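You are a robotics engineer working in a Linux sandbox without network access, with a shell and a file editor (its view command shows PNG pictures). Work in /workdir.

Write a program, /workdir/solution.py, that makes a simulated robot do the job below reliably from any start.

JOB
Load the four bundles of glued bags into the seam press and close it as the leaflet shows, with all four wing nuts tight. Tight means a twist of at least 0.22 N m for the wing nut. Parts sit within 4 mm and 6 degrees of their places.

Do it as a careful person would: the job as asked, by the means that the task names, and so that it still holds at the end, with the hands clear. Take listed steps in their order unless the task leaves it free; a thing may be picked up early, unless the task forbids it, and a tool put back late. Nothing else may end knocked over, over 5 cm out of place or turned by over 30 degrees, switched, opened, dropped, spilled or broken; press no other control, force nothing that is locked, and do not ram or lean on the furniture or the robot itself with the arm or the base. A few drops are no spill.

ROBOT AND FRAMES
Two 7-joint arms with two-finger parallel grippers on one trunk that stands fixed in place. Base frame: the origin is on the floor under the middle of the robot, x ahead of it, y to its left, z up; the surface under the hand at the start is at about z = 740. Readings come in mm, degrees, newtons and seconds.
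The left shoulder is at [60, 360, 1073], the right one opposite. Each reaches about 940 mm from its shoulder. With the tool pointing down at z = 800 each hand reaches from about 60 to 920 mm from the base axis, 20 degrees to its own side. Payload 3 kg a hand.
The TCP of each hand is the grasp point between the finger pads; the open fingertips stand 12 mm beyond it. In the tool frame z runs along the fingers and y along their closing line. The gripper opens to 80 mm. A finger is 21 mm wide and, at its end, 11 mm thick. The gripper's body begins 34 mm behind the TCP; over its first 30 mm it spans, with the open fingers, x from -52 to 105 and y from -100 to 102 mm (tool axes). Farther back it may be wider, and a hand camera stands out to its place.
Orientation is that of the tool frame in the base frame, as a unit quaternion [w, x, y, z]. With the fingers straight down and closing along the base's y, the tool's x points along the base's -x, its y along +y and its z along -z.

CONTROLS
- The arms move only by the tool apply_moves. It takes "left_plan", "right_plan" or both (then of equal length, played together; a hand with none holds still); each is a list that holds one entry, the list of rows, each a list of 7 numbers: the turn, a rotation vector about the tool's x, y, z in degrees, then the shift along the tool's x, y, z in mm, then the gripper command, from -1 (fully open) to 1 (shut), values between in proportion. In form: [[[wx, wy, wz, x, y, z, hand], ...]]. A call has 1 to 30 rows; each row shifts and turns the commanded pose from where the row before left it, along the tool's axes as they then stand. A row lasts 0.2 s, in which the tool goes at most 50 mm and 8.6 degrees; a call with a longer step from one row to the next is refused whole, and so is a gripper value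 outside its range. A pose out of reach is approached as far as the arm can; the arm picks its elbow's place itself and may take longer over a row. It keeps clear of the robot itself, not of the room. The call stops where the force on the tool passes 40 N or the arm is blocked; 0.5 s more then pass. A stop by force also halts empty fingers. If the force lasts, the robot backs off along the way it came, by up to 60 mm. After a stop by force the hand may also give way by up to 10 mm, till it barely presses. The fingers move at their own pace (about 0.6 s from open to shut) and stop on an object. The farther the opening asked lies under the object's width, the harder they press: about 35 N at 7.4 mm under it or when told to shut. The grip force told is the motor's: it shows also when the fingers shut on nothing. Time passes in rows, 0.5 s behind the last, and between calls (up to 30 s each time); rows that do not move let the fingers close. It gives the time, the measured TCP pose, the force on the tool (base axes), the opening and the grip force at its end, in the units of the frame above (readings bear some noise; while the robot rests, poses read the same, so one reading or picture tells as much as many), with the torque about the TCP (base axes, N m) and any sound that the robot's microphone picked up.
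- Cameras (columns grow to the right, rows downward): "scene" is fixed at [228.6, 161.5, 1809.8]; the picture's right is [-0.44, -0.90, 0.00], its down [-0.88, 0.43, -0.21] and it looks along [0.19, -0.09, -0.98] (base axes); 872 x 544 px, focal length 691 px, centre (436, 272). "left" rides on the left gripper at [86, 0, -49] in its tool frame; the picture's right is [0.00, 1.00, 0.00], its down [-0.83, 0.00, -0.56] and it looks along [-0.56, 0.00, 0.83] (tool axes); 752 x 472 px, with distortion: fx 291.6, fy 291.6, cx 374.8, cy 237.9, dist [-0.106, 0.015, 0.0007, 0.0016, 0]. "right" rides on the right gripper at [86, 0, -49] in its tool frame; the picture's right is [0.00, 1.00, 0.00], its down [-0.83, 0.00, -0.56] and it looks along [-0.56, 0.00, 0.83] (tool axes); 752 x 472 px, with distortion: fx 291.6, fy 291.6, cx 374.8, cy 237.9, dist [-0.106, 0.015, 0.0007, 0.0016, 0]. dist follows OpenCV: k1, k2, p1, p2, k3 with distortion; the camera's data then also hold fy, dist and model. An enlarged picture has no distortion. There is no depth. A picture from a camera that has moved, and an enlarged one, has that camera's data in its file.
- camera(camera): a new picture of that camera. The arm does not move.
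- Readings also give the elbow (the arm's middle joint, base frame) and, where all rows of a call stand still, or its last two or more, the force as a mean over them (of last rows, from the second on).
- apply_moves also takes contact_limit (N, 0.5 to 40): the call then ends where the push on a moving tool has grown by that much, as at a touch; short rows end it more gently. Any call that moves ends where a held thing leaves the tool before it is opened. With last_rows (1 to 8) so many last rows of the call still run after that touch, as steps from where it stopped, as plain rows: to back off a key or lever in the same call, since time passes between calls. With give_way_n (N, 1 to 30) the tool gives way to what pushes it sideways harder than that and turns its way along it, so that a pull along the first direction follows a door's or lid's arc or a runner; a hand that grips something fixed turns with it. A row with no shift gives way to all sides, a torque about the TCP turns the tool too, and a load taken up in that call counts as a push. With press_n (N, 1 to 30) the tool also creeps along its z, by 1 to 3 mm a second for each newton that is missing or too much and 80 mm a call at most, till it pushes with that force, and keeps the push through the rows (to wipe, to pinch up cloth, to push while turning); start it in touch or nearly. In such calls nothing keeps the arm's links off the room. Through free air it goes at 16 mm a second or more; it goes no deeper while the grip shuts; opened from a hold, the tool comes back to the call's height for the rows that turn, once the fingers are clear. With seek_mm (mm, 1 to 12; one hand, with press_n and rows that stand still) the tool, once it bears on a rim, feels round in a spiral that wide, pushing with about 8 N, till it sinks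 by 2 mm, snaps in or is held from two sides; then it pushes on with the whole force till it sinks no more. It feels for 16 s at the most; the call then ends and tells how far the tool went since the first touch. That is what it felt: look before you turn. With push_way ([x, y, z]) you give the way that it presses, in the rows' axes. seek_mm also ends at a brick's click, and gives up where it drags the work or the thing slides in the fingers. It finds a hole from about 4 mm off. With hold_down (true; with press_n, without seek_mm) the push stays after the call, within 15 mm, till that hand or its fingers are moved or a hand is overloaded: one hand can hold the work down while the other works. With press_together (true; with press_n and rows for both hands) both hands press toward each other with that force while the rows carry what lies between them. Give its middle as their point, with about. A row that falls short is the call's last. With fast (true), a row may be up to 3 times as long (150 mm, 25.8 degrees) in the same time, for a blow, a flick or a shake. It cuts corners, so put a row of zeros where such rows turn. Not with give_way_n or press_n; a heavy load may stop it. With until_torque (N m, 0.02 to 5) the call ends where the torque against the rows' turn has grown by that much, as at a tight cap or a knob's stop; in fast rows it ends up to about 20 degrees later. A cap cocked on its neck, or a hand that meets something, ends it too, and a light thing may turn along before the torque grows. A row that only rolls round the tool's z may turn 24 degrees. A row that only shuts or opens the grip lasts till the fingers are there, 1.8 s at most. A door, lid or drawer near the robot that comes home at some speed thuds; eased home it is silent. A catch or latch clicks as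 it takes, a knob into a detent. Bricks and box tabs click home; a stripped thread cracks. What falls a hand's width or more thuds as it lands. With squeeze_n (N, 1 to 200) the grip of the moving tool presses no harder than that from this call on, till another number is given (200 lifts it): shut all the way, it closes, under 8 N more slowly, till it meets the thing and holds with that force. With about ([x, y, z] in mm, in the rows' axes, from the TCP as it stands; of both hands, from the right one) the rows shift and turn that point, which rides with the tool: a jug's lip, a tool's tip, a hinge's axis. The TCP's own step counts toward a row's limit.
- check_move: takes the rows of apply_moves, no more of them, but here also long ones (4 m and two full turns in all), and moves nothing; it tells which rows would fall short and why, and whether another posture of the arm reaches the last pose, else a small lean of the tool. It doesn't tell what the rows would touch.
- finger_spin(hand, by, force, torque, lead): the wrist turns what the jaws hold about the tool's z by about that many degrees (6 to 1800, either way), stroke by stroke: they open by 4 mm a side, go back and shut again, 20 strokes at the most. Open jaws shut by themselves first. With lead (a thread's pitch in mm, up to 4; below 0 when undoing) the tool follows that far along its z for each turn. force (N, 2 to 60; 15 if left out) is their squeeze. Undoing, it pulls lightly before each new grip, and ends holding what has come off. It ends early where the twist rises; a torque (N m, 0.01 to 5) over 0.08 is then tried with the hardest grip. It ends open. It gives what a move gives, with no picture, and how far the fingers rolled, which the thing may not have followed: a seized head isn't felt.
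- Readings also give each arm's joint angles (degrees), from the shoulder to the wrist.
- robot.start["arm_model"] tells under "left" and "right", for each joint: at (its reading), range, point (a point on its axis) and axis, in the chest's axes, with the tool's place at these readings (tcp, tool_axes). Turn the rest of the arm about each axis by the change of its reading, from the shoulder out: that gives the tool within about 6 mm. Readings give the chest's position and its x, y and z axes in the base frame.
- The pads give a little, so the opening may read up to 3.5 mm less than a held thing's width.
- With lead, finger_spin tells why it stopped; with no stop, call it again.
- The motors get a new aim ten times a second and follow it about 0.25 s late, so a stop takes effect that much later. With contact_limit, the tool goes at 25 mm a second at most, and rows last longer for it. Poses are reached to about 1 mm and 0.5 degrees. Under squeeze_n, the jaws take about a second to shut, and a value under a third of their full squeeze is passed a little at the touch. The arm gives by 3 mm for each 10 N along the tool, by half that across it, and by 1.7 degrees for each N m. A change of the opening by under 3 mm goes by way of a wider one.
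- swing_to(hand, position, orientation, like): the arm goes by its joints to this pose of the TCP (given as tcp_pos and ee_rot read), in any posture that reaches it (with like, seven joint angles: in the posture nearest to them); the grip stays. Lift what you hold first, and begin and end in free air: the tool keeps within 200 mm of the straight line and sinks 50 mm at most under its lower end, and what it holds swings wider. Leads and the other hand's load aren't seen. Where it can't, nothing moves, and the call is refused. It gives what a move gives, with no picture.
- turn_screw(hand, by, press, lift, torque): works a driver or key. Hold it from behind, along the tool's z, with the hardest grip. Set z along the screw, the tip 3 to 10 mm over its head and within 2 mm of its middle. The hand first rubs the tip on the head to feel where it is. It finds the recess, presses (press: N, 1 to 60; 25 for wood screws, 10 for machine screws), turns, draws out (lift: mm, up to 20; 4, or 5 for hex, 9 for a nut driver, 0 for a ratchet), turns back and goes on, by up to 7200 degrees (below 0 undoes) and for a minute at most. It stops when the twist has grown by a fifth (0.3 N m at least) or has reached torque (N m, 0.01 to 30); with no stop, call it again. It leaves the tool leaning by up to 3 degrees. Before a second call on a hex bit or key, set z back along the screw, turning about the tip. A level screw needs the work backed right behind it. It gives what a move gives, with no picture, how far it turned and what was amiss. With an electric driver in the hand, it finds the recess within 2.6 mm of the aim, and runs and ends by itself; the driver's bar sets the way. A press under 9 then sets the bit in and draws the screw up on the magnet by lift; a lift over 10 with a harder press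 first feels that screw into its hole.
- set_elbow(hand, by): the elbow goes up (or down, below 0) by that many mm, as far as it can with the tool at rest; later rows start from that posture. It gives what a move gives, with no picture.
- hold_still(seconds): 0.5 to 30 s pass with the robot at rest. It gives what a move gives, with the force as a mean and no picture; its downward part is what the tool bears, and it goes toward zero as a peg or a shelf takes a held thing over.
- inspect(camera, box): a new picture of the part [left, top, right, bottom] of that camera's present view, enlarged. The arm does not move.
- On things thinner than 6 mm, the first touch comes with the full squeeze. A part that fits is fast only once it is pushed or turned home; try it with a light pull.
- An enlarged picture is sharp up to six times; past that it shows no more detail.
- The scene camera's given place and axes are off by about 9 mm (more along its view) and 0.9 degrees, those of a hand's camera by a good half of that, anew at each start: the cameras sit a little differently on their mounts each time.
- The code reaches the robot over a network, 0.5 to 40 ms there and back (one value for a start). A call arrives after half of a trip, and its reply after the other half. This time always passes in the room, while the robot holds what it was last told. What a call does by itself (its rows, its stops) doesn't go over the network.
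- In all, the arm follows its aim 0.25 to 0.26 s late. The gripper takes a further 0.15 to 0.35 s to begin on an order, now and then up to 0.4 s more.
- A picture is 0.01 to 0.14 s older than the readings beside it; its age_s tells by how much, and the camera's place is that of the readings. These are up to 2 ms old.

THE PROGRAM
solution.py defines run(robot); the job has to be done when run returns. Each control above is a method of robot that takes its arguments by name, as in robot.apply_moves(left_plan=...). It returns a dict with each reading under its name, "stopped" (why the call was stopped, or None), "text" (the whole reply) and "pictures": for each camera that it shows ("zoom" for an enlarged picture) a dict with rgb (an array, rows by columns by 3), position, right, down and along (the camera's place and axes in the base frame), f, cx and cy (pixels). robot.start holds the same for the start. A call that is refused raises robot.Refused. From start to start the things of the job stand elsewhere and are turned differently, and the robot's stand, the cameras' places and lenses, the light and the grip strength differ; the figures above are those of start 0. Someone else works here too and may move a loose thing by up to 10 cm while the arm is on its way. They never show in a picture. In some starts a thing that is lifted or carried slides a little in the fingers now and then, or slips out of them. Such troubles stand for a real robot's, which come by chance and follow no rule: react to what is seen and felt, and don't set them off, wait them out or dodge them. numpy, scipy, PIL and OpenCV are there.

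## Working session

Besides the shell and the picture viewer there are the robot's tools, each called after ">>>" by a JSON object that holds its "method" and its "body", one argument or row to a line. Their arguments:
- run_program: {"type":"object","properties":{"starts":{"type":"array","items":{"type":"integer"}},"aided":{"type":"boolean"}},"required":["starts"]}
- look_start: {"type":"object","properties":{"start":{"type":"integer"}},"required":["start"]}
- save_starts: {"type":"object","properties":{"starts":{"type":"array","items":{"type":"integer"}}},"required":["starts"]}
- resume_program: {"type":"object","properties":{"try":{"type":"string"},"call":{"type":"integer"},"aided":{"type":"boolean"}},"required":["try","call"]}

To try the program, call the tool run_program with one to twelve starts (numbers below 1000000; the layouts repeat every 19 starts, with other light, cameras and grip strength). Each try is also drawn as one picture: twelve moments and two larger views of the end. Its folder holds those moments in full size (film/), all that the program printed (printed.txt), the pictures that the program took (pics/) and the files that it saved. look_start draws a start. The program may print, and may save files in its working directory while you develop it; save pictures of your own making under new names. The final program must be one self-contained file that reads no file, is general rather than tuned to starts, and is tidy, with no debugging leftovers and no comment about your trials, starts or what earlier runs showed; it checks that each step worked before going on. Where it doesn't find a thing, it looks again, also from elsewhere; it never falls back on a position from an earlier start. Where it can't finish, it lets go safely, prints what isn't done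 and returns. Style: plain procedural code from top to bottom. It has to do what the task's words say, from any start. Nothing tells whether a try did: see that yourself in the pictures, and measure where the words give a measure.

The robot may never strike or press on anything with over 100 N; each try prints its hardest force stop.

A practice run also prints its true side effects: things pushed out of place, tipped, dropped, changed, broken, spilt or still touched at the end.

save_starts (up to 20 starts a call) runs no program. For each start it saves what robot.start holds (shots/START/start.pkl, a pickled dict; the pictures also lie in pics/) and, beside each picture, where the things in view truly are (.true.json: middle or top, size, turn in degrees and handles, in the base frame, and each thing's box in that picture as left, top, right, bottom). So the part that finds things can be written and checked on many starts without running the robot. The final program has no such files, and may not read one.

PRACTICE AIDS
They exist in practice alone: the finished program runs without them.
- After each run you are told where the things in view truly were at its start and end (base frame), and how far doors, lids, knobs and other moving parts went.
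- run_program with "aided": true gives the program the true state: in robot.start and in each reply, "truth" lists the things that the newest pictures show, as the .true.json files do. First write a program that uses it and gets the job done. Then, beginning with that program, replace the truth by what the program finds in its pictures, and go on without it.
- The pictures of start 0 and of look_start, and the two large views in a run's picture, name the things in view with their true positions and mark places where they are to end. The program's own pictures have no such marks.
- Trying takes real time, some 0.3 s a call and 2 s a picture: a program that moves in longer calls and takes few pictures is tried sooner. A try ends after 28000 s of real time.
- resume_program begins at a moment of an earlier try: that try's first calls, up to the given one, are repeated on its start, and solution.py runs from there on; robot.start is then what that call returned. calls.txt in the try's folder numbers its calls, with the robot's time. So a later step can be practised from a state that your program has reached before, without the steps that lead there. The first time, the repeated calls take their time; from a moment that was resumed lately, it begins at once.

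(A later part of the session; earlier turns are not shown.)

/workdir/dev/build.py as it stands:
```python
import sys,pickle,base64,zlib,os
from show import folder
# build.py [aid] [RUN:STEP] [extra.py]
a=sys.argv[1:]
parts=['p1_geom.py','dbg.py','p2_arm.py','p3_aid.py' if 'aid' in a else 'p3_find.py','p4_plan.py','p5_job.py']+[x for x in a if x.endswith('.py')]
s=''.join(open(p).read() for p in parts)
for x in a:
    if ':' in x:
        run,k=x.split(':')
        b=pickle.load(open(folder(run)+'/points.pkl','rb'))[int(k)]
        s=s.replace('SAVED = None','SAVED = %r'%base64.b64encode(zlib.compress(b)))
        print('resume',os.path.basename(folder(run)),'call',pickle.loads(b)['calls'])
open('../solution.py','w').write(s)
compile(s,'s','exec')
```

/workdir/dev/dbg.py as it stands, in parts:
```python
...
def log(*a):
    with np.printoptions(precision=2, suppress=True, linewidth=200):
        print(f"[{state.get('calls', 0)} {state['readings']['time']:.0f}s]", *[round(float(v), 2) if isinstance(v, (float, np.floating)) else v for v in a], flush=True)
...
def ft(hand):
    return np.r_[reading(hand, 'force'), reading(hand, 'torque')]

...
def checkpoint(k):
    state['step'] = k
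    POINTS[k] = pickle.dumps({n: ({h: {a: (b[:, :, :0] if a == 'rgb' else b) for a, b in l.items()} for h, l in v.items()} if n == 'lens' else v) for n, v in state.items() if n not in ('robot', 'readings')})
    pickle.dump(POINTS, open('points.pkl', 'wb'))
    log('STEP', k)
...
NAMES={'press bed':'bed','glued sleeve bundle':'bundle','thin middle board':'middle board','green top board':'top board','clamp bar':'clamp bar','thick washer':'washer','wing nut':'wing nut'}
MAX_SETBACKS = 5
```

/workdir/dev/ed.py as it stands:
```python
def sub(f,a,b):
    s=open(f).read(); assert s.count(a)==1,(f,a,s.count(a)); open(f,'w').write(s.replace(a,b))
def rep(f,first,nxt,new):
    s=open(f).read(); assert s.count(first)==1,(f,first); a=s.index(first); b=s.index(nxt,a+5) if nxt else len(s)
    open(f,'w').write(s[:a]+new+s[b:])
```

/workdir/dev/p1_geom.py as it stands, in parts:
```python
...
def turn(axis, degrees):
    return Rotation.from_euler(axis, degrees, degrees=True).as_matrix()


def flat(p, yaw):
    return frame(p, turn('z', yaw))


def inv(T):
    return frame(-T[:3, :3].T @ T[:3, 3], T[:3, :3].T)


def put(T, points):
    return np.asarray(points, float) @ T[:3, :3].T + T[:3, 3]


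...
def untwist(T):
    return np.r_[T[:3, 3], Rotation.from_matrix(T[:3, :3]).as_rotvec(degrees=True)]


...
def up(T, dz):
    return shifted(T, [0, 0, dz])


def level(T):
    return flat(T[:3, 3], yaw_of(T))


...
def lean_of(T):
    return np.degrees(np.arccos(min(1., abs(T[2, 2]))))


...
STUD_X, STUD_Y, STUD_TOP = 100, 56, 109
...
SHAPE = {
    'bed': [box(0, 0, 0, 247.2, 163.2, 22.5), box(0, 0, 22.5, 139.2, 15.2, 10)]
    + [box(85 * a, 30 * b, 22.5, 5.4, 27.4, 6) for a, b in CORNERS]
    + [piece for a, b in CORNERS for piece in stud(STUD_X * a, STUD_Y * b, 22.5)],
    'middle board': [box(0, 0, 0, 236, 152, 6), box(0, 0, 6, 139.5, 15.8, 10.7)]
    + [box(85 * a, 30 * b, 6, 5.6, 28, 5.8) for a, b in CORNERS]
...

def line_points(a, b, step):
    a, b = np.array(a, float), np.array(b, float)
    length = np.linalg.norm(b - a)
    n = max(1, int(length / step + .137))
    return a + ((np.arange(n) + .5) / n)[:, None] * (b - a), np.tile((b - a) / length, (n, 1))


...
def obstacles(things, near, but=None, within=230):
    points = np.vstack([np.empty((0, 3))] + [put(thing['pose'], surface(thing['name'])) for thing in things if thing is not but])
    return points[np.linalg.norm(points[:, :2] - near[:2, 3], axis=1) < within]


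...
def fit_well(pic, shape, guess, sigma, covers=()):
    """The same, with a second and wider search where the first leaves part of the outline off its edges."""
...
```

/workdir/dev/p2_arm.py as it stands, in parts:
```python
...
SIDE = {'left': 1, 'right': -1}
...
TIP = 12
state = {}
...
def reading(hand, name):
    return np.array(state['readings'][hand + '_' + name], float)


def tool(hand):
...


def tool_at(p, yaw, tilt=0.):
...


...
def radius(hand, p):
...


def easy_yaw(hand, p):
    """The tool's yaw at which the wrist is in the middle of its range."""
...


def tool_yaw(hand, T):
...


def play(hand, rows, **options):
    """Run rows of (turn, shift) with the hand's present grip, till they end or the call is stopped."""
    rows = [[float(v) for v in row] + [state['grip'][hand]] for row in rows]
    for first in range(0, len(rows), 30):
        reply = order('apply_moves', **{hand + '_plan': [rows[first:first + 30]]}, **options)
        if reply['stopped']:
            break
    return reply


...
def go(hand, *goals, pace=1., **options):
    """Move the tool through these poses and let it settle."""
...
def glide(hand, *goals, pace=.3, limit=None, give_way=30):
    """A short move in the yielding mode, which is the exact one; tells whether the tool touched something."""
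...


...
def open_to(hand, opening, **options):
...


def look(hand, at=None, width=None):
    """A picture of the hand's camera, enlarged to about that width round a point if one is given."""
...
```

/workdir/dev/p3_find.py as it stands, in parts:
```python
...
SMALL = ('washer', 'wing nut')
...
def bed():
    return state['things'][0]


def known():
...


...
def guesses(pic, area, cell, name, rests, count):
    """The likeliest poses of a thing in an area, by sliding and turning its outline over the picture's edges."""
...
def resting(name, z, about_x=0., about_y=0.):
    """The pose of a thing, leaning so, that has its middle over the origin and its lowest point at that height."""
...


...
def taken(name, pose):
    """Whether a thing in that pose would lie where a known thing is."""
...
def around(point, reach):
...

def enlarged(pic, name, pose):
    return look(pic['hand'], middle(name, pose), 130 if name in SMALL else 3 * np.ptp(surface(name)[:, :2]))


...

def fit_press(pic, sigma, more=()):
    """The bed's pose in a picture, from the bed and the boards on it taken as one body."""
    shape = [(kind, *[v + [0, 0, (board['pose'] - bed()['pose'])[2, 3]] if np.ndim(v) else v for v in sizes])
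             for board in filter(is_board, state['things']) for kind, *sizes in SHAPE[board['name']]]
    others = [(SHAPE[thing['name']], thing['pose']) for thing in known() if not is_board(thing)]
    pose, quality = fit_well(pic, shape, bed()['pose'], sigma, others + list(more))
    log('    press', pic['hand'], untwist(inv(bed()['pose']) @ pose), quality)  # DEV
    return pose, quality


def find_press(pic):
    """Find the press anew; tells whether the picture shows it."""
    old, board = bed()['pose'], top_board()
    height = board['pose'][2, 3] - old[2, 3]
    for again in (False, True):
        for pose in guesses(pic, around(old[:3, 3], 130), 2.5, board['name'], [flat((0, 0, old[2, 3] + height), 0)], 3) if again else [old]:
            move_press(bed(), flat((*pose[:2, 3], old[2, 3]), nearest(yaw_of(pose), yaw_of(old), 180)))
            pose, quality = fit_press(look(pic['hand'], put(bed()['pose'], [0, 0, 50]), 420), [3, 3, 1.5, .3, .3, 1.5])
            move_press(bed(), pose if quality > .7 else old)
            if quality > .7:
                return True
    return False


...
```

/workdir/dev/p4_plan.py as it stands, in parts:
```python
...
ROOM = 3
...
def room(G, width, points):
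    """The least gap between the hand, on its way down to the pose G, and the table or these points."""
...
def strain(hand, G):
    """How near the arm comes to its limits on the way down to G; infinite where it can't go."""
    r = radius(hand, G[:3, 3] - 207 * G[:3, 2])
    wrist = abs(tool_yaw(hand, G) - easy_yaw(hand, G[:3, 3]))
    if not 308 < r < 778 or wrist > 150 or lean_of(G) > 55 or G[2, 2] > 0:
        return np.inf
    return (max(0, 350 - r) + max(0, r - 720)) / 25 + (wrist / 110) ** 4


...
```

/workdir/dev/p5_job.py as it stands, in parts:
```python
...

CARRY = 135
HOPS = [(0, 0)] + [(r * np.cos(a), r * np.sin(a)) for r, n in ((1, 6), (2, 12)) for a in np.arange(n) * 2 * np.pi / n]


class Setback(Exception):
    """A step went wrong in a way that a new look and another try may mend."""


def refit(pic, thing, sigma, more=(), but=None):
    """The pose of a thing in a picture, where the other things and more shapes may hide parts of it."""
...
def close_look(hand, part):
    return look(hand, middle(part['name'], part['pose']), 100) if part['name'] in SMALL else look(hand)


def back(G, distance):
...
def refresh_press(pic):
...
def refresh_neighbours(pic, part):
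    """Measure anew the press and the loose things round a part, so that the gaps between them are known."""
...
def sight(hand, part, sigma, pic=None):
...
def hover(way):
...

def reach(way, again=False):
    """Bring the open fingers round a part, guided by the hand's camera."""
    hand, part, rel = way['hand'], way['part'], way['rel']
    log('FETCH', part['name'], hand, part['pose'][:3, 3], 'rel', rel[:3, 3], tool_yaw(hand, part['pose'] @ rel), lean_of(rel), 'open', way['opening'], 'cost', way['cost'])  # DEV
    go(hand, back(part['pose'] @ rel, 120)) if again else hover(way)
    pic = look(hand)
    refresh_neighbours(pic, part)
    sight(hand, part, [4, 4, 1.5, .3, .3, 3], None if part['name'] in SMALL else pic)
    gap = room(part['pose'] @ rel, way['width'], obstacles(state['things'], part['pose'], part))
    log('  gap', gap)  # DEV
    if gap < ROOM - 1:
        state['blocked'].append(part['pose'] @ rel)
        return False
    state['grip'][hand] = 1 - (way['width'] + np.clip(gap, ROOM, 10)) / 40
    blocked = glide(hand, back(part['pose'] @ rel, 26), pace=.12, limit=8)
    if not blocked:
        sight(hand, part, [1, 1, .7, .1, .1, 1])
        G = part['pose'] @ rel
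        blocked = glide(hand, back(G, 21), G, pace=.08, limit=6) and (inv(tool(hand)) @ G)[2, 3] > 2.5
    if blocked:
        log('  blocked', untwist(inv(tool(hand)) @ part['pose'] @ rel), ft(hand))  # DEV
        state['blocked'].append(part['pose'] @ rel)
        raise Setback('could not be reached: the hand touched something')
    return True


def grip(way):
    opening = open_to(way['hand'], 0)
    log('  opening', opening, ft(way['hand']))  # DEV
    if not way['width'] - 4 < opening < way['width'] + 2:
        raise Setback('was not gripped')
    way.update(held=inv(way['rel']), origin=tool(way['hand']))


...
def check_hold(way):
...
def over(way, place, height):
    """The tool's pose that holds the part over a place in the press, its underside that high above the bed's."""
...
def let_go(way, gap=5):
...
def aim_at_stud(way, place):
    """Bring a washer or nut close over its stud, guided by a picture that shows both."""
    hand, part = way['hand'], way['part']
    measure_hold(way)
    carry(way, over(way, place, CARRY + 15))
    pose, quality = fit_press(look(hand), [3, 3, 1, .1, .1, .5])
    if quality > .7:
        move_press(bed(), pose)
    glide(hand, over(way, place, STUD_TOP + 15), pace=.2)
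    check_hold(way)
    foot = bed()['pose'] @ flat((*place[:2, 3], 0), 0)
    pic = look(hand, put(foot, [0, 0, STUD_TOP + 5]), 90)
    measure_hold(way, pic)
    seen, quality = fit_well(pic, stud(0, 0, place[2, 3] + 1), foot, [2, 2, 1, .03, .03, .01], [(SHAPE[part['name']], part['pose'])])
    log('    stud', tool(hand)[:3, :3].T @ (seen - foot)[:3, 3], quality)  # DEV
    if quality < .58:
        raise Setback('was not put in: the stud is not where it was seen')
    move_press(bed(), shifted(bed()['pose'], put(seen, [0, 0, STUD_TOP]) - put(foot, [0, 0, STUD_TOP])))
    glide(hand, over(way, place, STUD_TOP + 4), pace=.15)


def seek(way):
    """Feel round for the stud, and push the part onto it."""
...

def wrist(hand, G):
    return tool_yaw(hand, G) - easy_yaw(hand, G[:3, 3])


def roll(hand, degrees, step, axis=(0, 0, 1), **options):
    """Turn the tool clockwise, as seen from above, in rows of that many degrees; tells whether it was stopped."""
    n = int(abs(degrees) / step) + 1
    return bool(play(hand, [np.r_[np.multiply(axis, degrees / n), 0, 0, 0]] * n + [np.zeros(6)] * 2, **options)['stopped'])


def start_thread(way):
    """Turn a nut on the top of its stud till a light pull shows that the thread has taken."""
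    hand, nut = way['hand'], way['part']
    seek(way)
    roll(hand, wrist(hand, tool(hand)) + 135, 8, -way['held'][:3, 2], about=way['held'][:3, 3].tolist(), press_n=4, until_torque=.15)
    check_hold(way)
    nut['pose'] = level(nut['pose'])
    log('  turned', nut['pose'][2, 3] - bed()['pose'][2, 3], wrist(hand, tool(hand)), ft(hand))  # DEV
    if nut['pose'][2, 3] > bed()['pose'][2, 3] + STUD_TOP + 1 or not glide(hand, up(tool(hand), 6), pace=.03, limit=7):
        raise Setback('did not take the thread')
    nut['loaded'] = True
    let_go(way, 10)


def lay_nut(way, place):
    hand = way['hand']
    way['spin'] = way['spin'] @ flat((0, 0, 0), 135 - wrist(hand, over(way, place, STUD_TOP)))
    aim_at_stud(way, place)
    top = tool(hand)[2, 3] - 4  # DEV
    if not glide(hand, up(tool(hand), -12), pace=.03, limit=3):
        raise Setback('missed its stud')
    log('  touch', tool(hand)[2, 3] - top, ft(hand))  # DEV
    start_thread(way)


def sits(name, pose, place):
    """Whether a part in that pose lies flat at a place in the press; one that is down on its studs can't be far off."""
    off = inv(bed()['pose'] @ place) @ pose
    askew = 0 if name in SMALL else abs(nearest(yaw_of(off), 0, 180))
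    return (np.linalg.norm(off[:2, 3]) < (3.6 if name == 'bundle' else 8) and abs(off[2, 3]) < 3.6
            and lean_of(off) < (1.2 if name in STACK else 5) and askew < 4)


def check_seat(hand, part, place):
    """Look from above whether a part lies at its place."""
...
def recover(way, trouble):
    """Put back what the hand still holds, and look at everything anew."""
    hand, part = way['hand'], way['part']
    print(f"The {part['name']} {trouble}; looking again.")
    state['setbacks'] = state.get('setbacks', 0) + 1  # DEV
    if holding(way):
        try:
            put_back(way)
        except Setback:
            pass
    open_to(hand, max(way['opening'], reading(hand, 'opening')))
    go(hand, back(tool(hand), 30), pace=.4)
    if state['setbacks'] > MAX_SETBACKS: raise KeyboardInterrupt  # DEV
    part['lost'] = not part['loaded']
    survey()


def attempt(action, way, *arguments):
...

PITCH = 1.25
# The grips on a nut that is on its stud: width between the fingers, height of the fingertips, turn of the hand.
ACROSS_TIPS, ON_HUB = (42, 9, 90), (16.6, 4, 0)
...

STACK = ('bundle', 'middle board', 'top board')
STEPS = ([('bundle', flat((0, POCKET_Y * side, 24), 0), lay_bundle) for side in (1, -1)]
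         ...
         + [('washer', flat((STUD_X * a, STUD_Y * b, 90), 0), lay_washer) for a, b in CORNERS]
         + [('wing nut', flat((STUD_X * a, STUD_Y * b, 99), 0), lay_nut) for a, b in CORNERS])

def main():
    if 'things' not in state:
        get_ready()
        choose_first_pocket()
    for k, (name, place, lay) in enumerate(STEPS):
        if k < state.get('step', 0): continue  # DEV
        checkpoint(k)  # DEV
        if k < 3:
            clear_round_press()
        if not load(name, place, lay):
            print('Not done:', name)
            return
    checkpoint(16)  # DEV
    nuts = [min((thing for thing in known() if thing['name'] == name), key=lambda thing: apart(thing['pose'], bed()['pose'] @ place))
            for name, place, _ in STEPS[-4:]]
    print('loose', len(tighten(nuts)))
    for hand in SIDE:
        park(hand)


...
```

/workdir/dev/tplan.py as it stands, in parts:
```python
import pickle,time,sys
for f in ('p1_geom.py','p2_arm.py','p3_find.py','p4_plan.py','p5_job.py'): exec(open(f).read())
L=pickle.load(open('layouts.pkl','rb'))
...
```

```bash
cd /workdir/dev; export OMP_NUM_THREADS=1; cp p5_job.py old/p5_job_033.py; cat > /tmp/e.py <<'E'
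from ed import *
sub('p1_geom.py','''def line_points(''','''def placed(shape, T):
    """A shape of boxes, rods and rings, moved to a level pose that is square to its axes."""
    return [(kind, *np.sort(put(T, s), 0)) if kind == 'box' else (kind, put(T, s[0]), *s[1:]) for kind, *s in shape]


def line_points(''')
rep('p3_find.py','def fit_press','def find_press','''def fit_press(pic, sigma, more=()):
    """The bed's pose in a picture, from the bed and the boards, bars and washers on it taken as one body."""
    shape, others = [], list(more)
    for thing in known():
        if thing['loaded'] and thing['name'] not in ('bundle', 'wing nut'):
            shape += placed(SHAPE[thing['name']], inv(bed()['pose']) @ thing['pose'])
        else:
            others.append((SHAPE[thing['name']], thing['pose']))
    pose, quality = fit_well(pic, shape, bed()['pose'], sigma, others)
    log('    press', pic['hand'], untwist(inv(bed()['pose']) @ pose), quality)  # DEV
    return pose, quality


''')
sub('p3_find.py',"130 if name in SMALL","170 if name in SMALL")
sub('p2_arm.py','''def play(''','''def wrist(hand, G):
    return tool_yaw(hand, G) - easy_yaw(hand, G[:3, 3])


def play(''')
sub('p4_plan.py','''    wrist = abs(tool_yaw(hand, G) - easy_yaw(hand, G[:3, 3]))
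    if not 308 < r < 778 or wrist > 150 or''','''    if not 308 < r < 778 or not -122 < SIDE[hand] * wrist(hand, G) < 145 or''')
sub('p4_plan.py',"(wrist / 110) ** 4","(wrist(hand, G) / 110) ** 4")
f='p5_job.py'
sub(f,"part['pose']), 100) if","part['pose']), 170) if")
sub(f,"[0, 0, STUD_TOP + 5]), 90)","[0, 0, STUD_TOP + 5]), 130)")
rep(f,'def reach(','def grip(','''def close_in(way):
    """Bring the open fingers down round a part, guided by the hand's camera."""
    hand, part, rel = way['hand'], way['part'], way['rel']
    blocked = glide(hand, back(part['pose'] @ rel, 26), pace=.12, limit=8)
    if not blocked:
        sight(hand, part, [1.3, 1.3, .6, .1, .1, 1])
        G = part['pose'] @ rel
        blocked = glide(hand, back(G, 21), G, pace=.08, limit=6) and (inv(tool(hand)) @ G)[2, 3] > 2.5
    if blocked:
        log('  blocked', untwist(inv(tool(hand)) @ part['pose'] @ rel), ft(hand))  # DEV
        state['blocked'].append(part['pose'] @ rel)
        raise Setback('could not be reached: the hand touched something')


def reach(way):
    """Put the open fingers round a loose part; tells whether there was room for the hand."""
    hand, part, rel = way['hand'], way['part'], way['rel']
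    log('FETCH', part['name'], hand, part['pose'][:3, 3], 'rel', rel[:3, 3], wrist(hand, part['pose'] @ rel), lean_of(rel), 'open', way['opening'], 'cost', way['cost'])  # DEV
    hover(way)
    pic = look(hand)
    refresh_neighbours(pic, part)
    sight(hand, part, [4, 4, 1.5, .3, .3, 3], None if part['name'] in SMALL else pic)
    gap = room(part['pose'] @ rel, way['width'], obstacles(state['things'], part['pose'], part))
    log('  gap', gap)  # DEV
    if gap < ROOM - 1:
        state['blocked'].append(part['pose'] @ rel)
        return False
    state['grip'][hand] = 1 - (way['width'] + np.clip(gap, ROOM, 10)) / 40
    close_in(way)
    return True


''')
rep(f,'def wrist(','def sits(','''def roll(hand, degrees, step, axis=(0, 0, 1), **options):
    """Turn the tool clockwise, as seen from above, in rows of that many degrees.

    Gives how far it turned, and whether it was stopped.
    """
    n, before = int(abs(degrees) / step) + 1, wrist(hand, tool(hand))
    reply = play(hand, [np.r_[np.multiply(axis, degrees / n), 0, 0, 0]] * n + [np.zeros(6)] * 2, **options)
    return before - wrist(hand, tool(hand)), bool(reply['stopped'])


def face(way, kind):
    """Choose, of the two grips of that kind on a nut, the one that leaves the wrist a long turn."""
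    width, tip, spin = kind
    rels = [flat((0, 0, 0), spin + half) @ tool_at((0, 0, tip + TIP), 0) for half in (0, 180)]
    way.update(width=width, opening=width + 10, rel=min(rels, key=lambda rel: abs(wrist(way['hand'], way['part']['pose'] @ rel) - 25)))


def screw(way, most, step, torque):
    """With the open fingers round a nut, turn it down in half turns; gives the angle at which the twist rose, if it did."""
    hand, nut = way['hand'], way['part']
    start, turned = nut['pose'], 0
    while True:
        opening = open_to(hand, 0)
        if not way['width'] - 4 < opening < way['width'] + 7:
            raise Setback('was not gripped')
        angle, stopped = roll(hand, min(wrist(hand, tool(hand)) + SWING, most - turned), step, until_torque=torque, give_way_n=30)
        turned += angle
        nut['pose'] = up(start, -turned / 360 * PITCH) @ flat((0, 0, 0), -turned)
        off = (nut['pose'] @ way['rel'] - tool(hand))[:3, 3]
        log('  stroke', off, turned, stopped, ft(hand), opening, reading(hand, 'opening'))  # DEV
        if stopped or turned > most - 20:
            let_go(way, CLEAR_OF_WINGS - way['width'])
            return turned if stopped else None
        open_to(hand, CLEAR_OF_WINGS)
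        play(hand, [np.r_[0, 0, 0, .7 * off @ tool(hand)[:3, :3]]] + [[0, 0, -22.5, 0, 0, 0]] * 8 + [np.zeros(6)] * 2, give_way_n=30)


def over_washer(nut):
    return nut['pose'][2, 3] - bed()['pose'][2, 3] - NUT_SEAT


def run_down(way):
    """Spin a nut that has just taken the thread down to a little over its washer, so that the boards stay level."""
    hand, nut = way['hand'], way['part']
    open_to(hand, CLEAR_OF_WINGS)
    face(way, ACROSS_TIPS)
    glide(hand, nut['pose'] @ way['rel'], pace=1)
    screw(way, (over_washer(nut) - .5) / PITCH * 360, 23, .15)


def start_thread(way):
    """Turn a nut on the top of its stud, and try with a light pull whether the thread has taken."""
    hand, nut = way['hand'], way['part']
    seek(way)
    turning = dict(axis=-way['held'][:3, 2], about=way['held'][:3, 3].tolist())
    angle, jammed = roll(hand, wrist(hand, tool(hand)) + SWING, 8, press_n=4, until_torque=.15, **turning)
    check_hold(way)
    pose = level(nut['pose'])
    log('  turned', angle, over_washer(nut), ft(hand))  # DEV
    if jammed:
        roll(hand, -angle - 10, 8, give_way_n=30, **turning)
        raise Setback('went onto its stud crooked')
    if pose[2, 3] > bed()['pose'][2, 3] + STUD_TOP + 1 or not glide(hand, up(tool(hand), 6), pace=.03, limit=7):
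        raise Setback('did not take the thread')
    pose[2, 3] = bed()['pose'][2, 3] + THREAD_TOP - angle / 360 * PITCH
    nut.update(pose=pose, loaded=True)
    attempt(run_down, dict(part=nut, hand=hand))


def lay_nut(way, place):
    hand = way['hand']
    way['spin'] = way['spin'] @ flat((0, 0, 0), SWING - wrist(hand, over(way, place, STUD_TOP)))
    aim_at_stud(way, place)
    top = tool(hand)[2, 3] - 4  # DEV
    if not glide(hand, up(tool(hand), -12), pace=.03, limit=3):
        raise Setback('missed its stud')
    log('  touch', tool(hand)[2, 3] - top, ft(hand))  # DEV
    start_thread(way)


''')
sub(f,'''CARRY = 135
''','''CARRY = 135
PITCH, THREAD_TOP, NUT_SEAT = 1.25, 106.3, 99
SWING = 112
# The grips on a nut that is on its stud: width between the fingers, height of the fingertips, turn of the hand.
ACROSS_TIPS, ON_HUB = (42, 9, 90), (16.6, 4, 0)
CLEAR_OF_WINGS = 52
''')
rep(f,'PITCH = 1.25\n','STACK = (','''TIGHT = .4
# How far the fingers turn on a nut's hub before they bear on its wings, and a little more.
PLAY, LITTLE = 30, 12


def tighten(way):
    """Turn a nut with its wings borne by the fingers; tells whether it held against the twist at once."""
    hand, nut = way['hand'], way['part']
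    face(way, ON_HUB)
    log('TIGHTEN', hand, nut['pose'][:3, 3], wrist(hand, nut['pose'] @ way['rel']))  # DEV
    hover(way)
    refresh_press(look(hand))
    pic, p = close_look(hand, nut), nut['pose'][:3, 3]
    poses = guesses(pic, around(p, 7), .6, 'wing nut', [resting('wing nut', p[2])], 2) + [nut['pose']]
    pose, quality = max((refit(pic, dict(nut, pose=pose), [1.5, 1.5, .7, .3, .3, 4], but=nut) for pose in poses), key=lambda pair: pair[1])
    if quality < .62:
        raise Setback('is not seen on its stud')
    nut['pose'] = level(pose)
    face(way, ON_HUB)
    go(hand, back(nut['pose'] @ way['rel'], 70))
    close_in(way)
    turned = screw(way, 400, 1.5, TIGHT)
    nut['pose'] = nut['pose'] @ flat((0, 0, 0), PLAY)
    return turned is not None and turned < PLAY + LITTLE and over_washer(nut) < 3.5


def tighten_all(nuts):
    """Tighten the nuts crosswise, round after round, till none of them gives any more; gives those that still do."""
    for rounds in range(8):
        checkpoint(16 + rounds)  # DEV
        loose = []
        for nut in nuts:
            hand = min(SIDE, key=lambda hand: abs(radius(hand, nut['pose'][:3, 3]) - 530))
            if not attempt(tighten, dict(part=nut, hand=hand)):
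                loose.append(nut)
        if not loose:
            break
    return loose


''')
sub(f,"STUD_Y * b, 99), 0)","STUD_Y * b, NUT_SEAT), 0)")
sub(f,"    checkpoint(16)  # DEV\n    nuts","    nuts")
sub(f,"len(tighten(nuts))","len(tighten_all(nuts))")
sub(f,"open_to(hand, max(way['opening'], reading(hand, 'opening')))","open_to(hand, max(way['width'] + 5, reading(hand, 'opening')))")
E
python /tmp/e.py 2>&1 || PYTHONPATH=. python /tmp/e.py; python build.py; python tplan.py
```

```text
Traceback (most recent call last):
  File "/tmp/e.py", line 1, in <module>
    from ed import *
ModuleNotFoundError: No module named 'ed'
0 5.1 [shift wing nut [269.0, 88.0] -> [480.0, 260.0] l c1.8 g10.0 t0] [shift clamp bar [513.0, 90.0] -> [560.0, -160.0] l c9.8 g3.5 t0]
1 3.1 [shift clamp bar [521.0, 96.0] -> [340.0, -40.0] r c4.8 g5.2 t12]
2 6.4 [shift clamp bar [452.0, 39.0] -> [500.0, -100.0] r c2.0 g6.6 t0] [shift washer [216.0, 158.0] -> [480.0, 20.0] r c3.1 g5.6 t0] [shift washer [317.0, -127.0] -> [480.0, -40.0] r c2.0 g9.5 t12] [shift washer [377.0, -116.0] -> [520.0, -160.0] l c1.3 g7.1 t0]
3 5.5 [shift clamp bar [562.0, -18.0] -> [580.0, -20.0] l c0.0 g10.0 t0] [shift washer [266.0, -42.0] -> [380.0, -220.0] r c2.9 g5.7 t0] [shift clamp bar [500.0, 36.0] -> [580.0, -280.0] r c5.0 g7.6 t12]
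4 5.4 [shift clamp bar [568.0, -10.0] -> [580.0, -20.0] l c0.0 g10.0 t0] [shift washer [267.0, -28.0] -> [340.0, -200.0] l c2.2 g6.4 t0] [shift wing nut [503.0, -77.0] -> [540.0, -140.0] l c1.1 g7.5 t0] clamp bar:r7
5 4.7 [shift clamp bar [495.0, 62.0] -> [300.0, -200.0] l c0.9 g10.0 t0] [shift washer [217.0, 17.0] -> [480.0, 20.0] r c0.1 g10.0 t0]
6 5.2 [shift clamp bar [514.0, -31.0] -> [420.0, -220.0] r c1.7 g7.3 t0] [shift clamp bar [563.0, -58.0] -> [560.0, -40.0] r c4.1 g10.0 t12]
7 4.3 [shift clamp bar [514.0, -67.0] -> [640.0, 60.0] l c0.0 g10.0 t0] [shift washer [263.0, -91.0] -> [320.0, 140.0] r c4.7 g10.0 t24]
8 5.8 [shift clamp bar [513.0, -10.0] -> [580.0, 0.0] l c9.8 g3.5 t0] [shift clamp bar [278.0, -67.0] -> [620.0, -180.0] r c9.1 g4.1 t24] [shift washer [276.0, 98.0] -> [540.0, 120.0] l c3.3 g5.6 t0]
9 2.5 [shift clamp bar [515.0, -57.0] -> [660.0, -120.0] r c0.0 g10.0 t0]
10 5.8 [shift clamp bar [523.0, 0.0] -> [680.0, -40.0] l c0.2 g9.0 t0] [shift clamp bar [569.0, -36.0] -> [680.0, -120.0] r c0.3 g10.0 t0] [shift washer [271.0, 118.0] -> [540.0, 120.0] r c0.4 g10.0 t0] washer:l6
11 3.9 [shift clamp bar [551.0, 127.0] -> [660.0, -80.0] r c0.0 g10.0 t0] [shift washer [538.0, 276.0] -> [580.0, 220.0] l c0.3 g9.0 t0]
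12 9.1 [shift clamp bar [622.0, 134.0] -> [640.0, 140.0] l c0.4 g8.4 t0] [shift washer [335.0, 95.0] -> [560.0, 220.0] r c0.3 g9.7 t0] [shift clamp bar [567.0, 94.0] -> [460.0, -200.0] l c3.0 g6.0 t0]
13 3.5 [shift clamp bar [477.0, 15.0] -> [620.0, -60.0] r c5.7 g6.8 t12] [shift washer [326.0, 127.0] -> [320.0, 140.0] r c0.0 g10.0 t0]
14 4.5 [shift clamp bar [514.0, 17.0] -> [640.0, -120.0] r c1.6 g9.0 t0] [shift washer [270.0, 107.0] -> [520.0, 140.0] r c0.2 g10.0 t0] [shift washer [453.0, -129.0] -> [460.0, -140.0] l c0.0 g10.0 t0]
15 4.0 [shift washer [328.0, -122.0] -> [560.0, -160.0] r c0.0 g10.0 t0] [shift washer [416.0, -124.0] -> [460.0, -120.0] r c0.0 g10.0 t0]
16 5.4 [shift clamp bar [493.0, 75.0] -> [640.0, -80.0] l c9.8 g3.5 t0] [shift washer [429.0, -152.0] -> [420.0, -180.0] l c0.0 g9.9 t0] [shift washer [506.0, -88.0] -> [520.0, -80.0] r c0.0 g10.0 t0] clamp bar:r5
17 5.6 [shift clamp bar [464.0, -42.0] -> [520.0, -100.0] r c0.2 g9.0 t0] [shift washer [433.0, 115.0] -> [440.0, 120.0] l c0.0 g10.0 t0] [shift clamp bar [411.0, -25.0] -> [440.0, -160.0] r c10.1 g3.5 t0]
18 5.7 [shift wing nut [371.0, 138.0] -> [420.0, -220.0] r c3.9 g4.9 t0] [shift clamp bar [517.0, -6.0] -> [580.0, -280.0] r c0.0 g10.0 t0]
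```

```bash
cd /workdir/dev; sed -i 's/MAX_SETBACKS = 5/MAX_SETBACKS = 8/' dbg.py; python build.py
```

```text
(no output)
```

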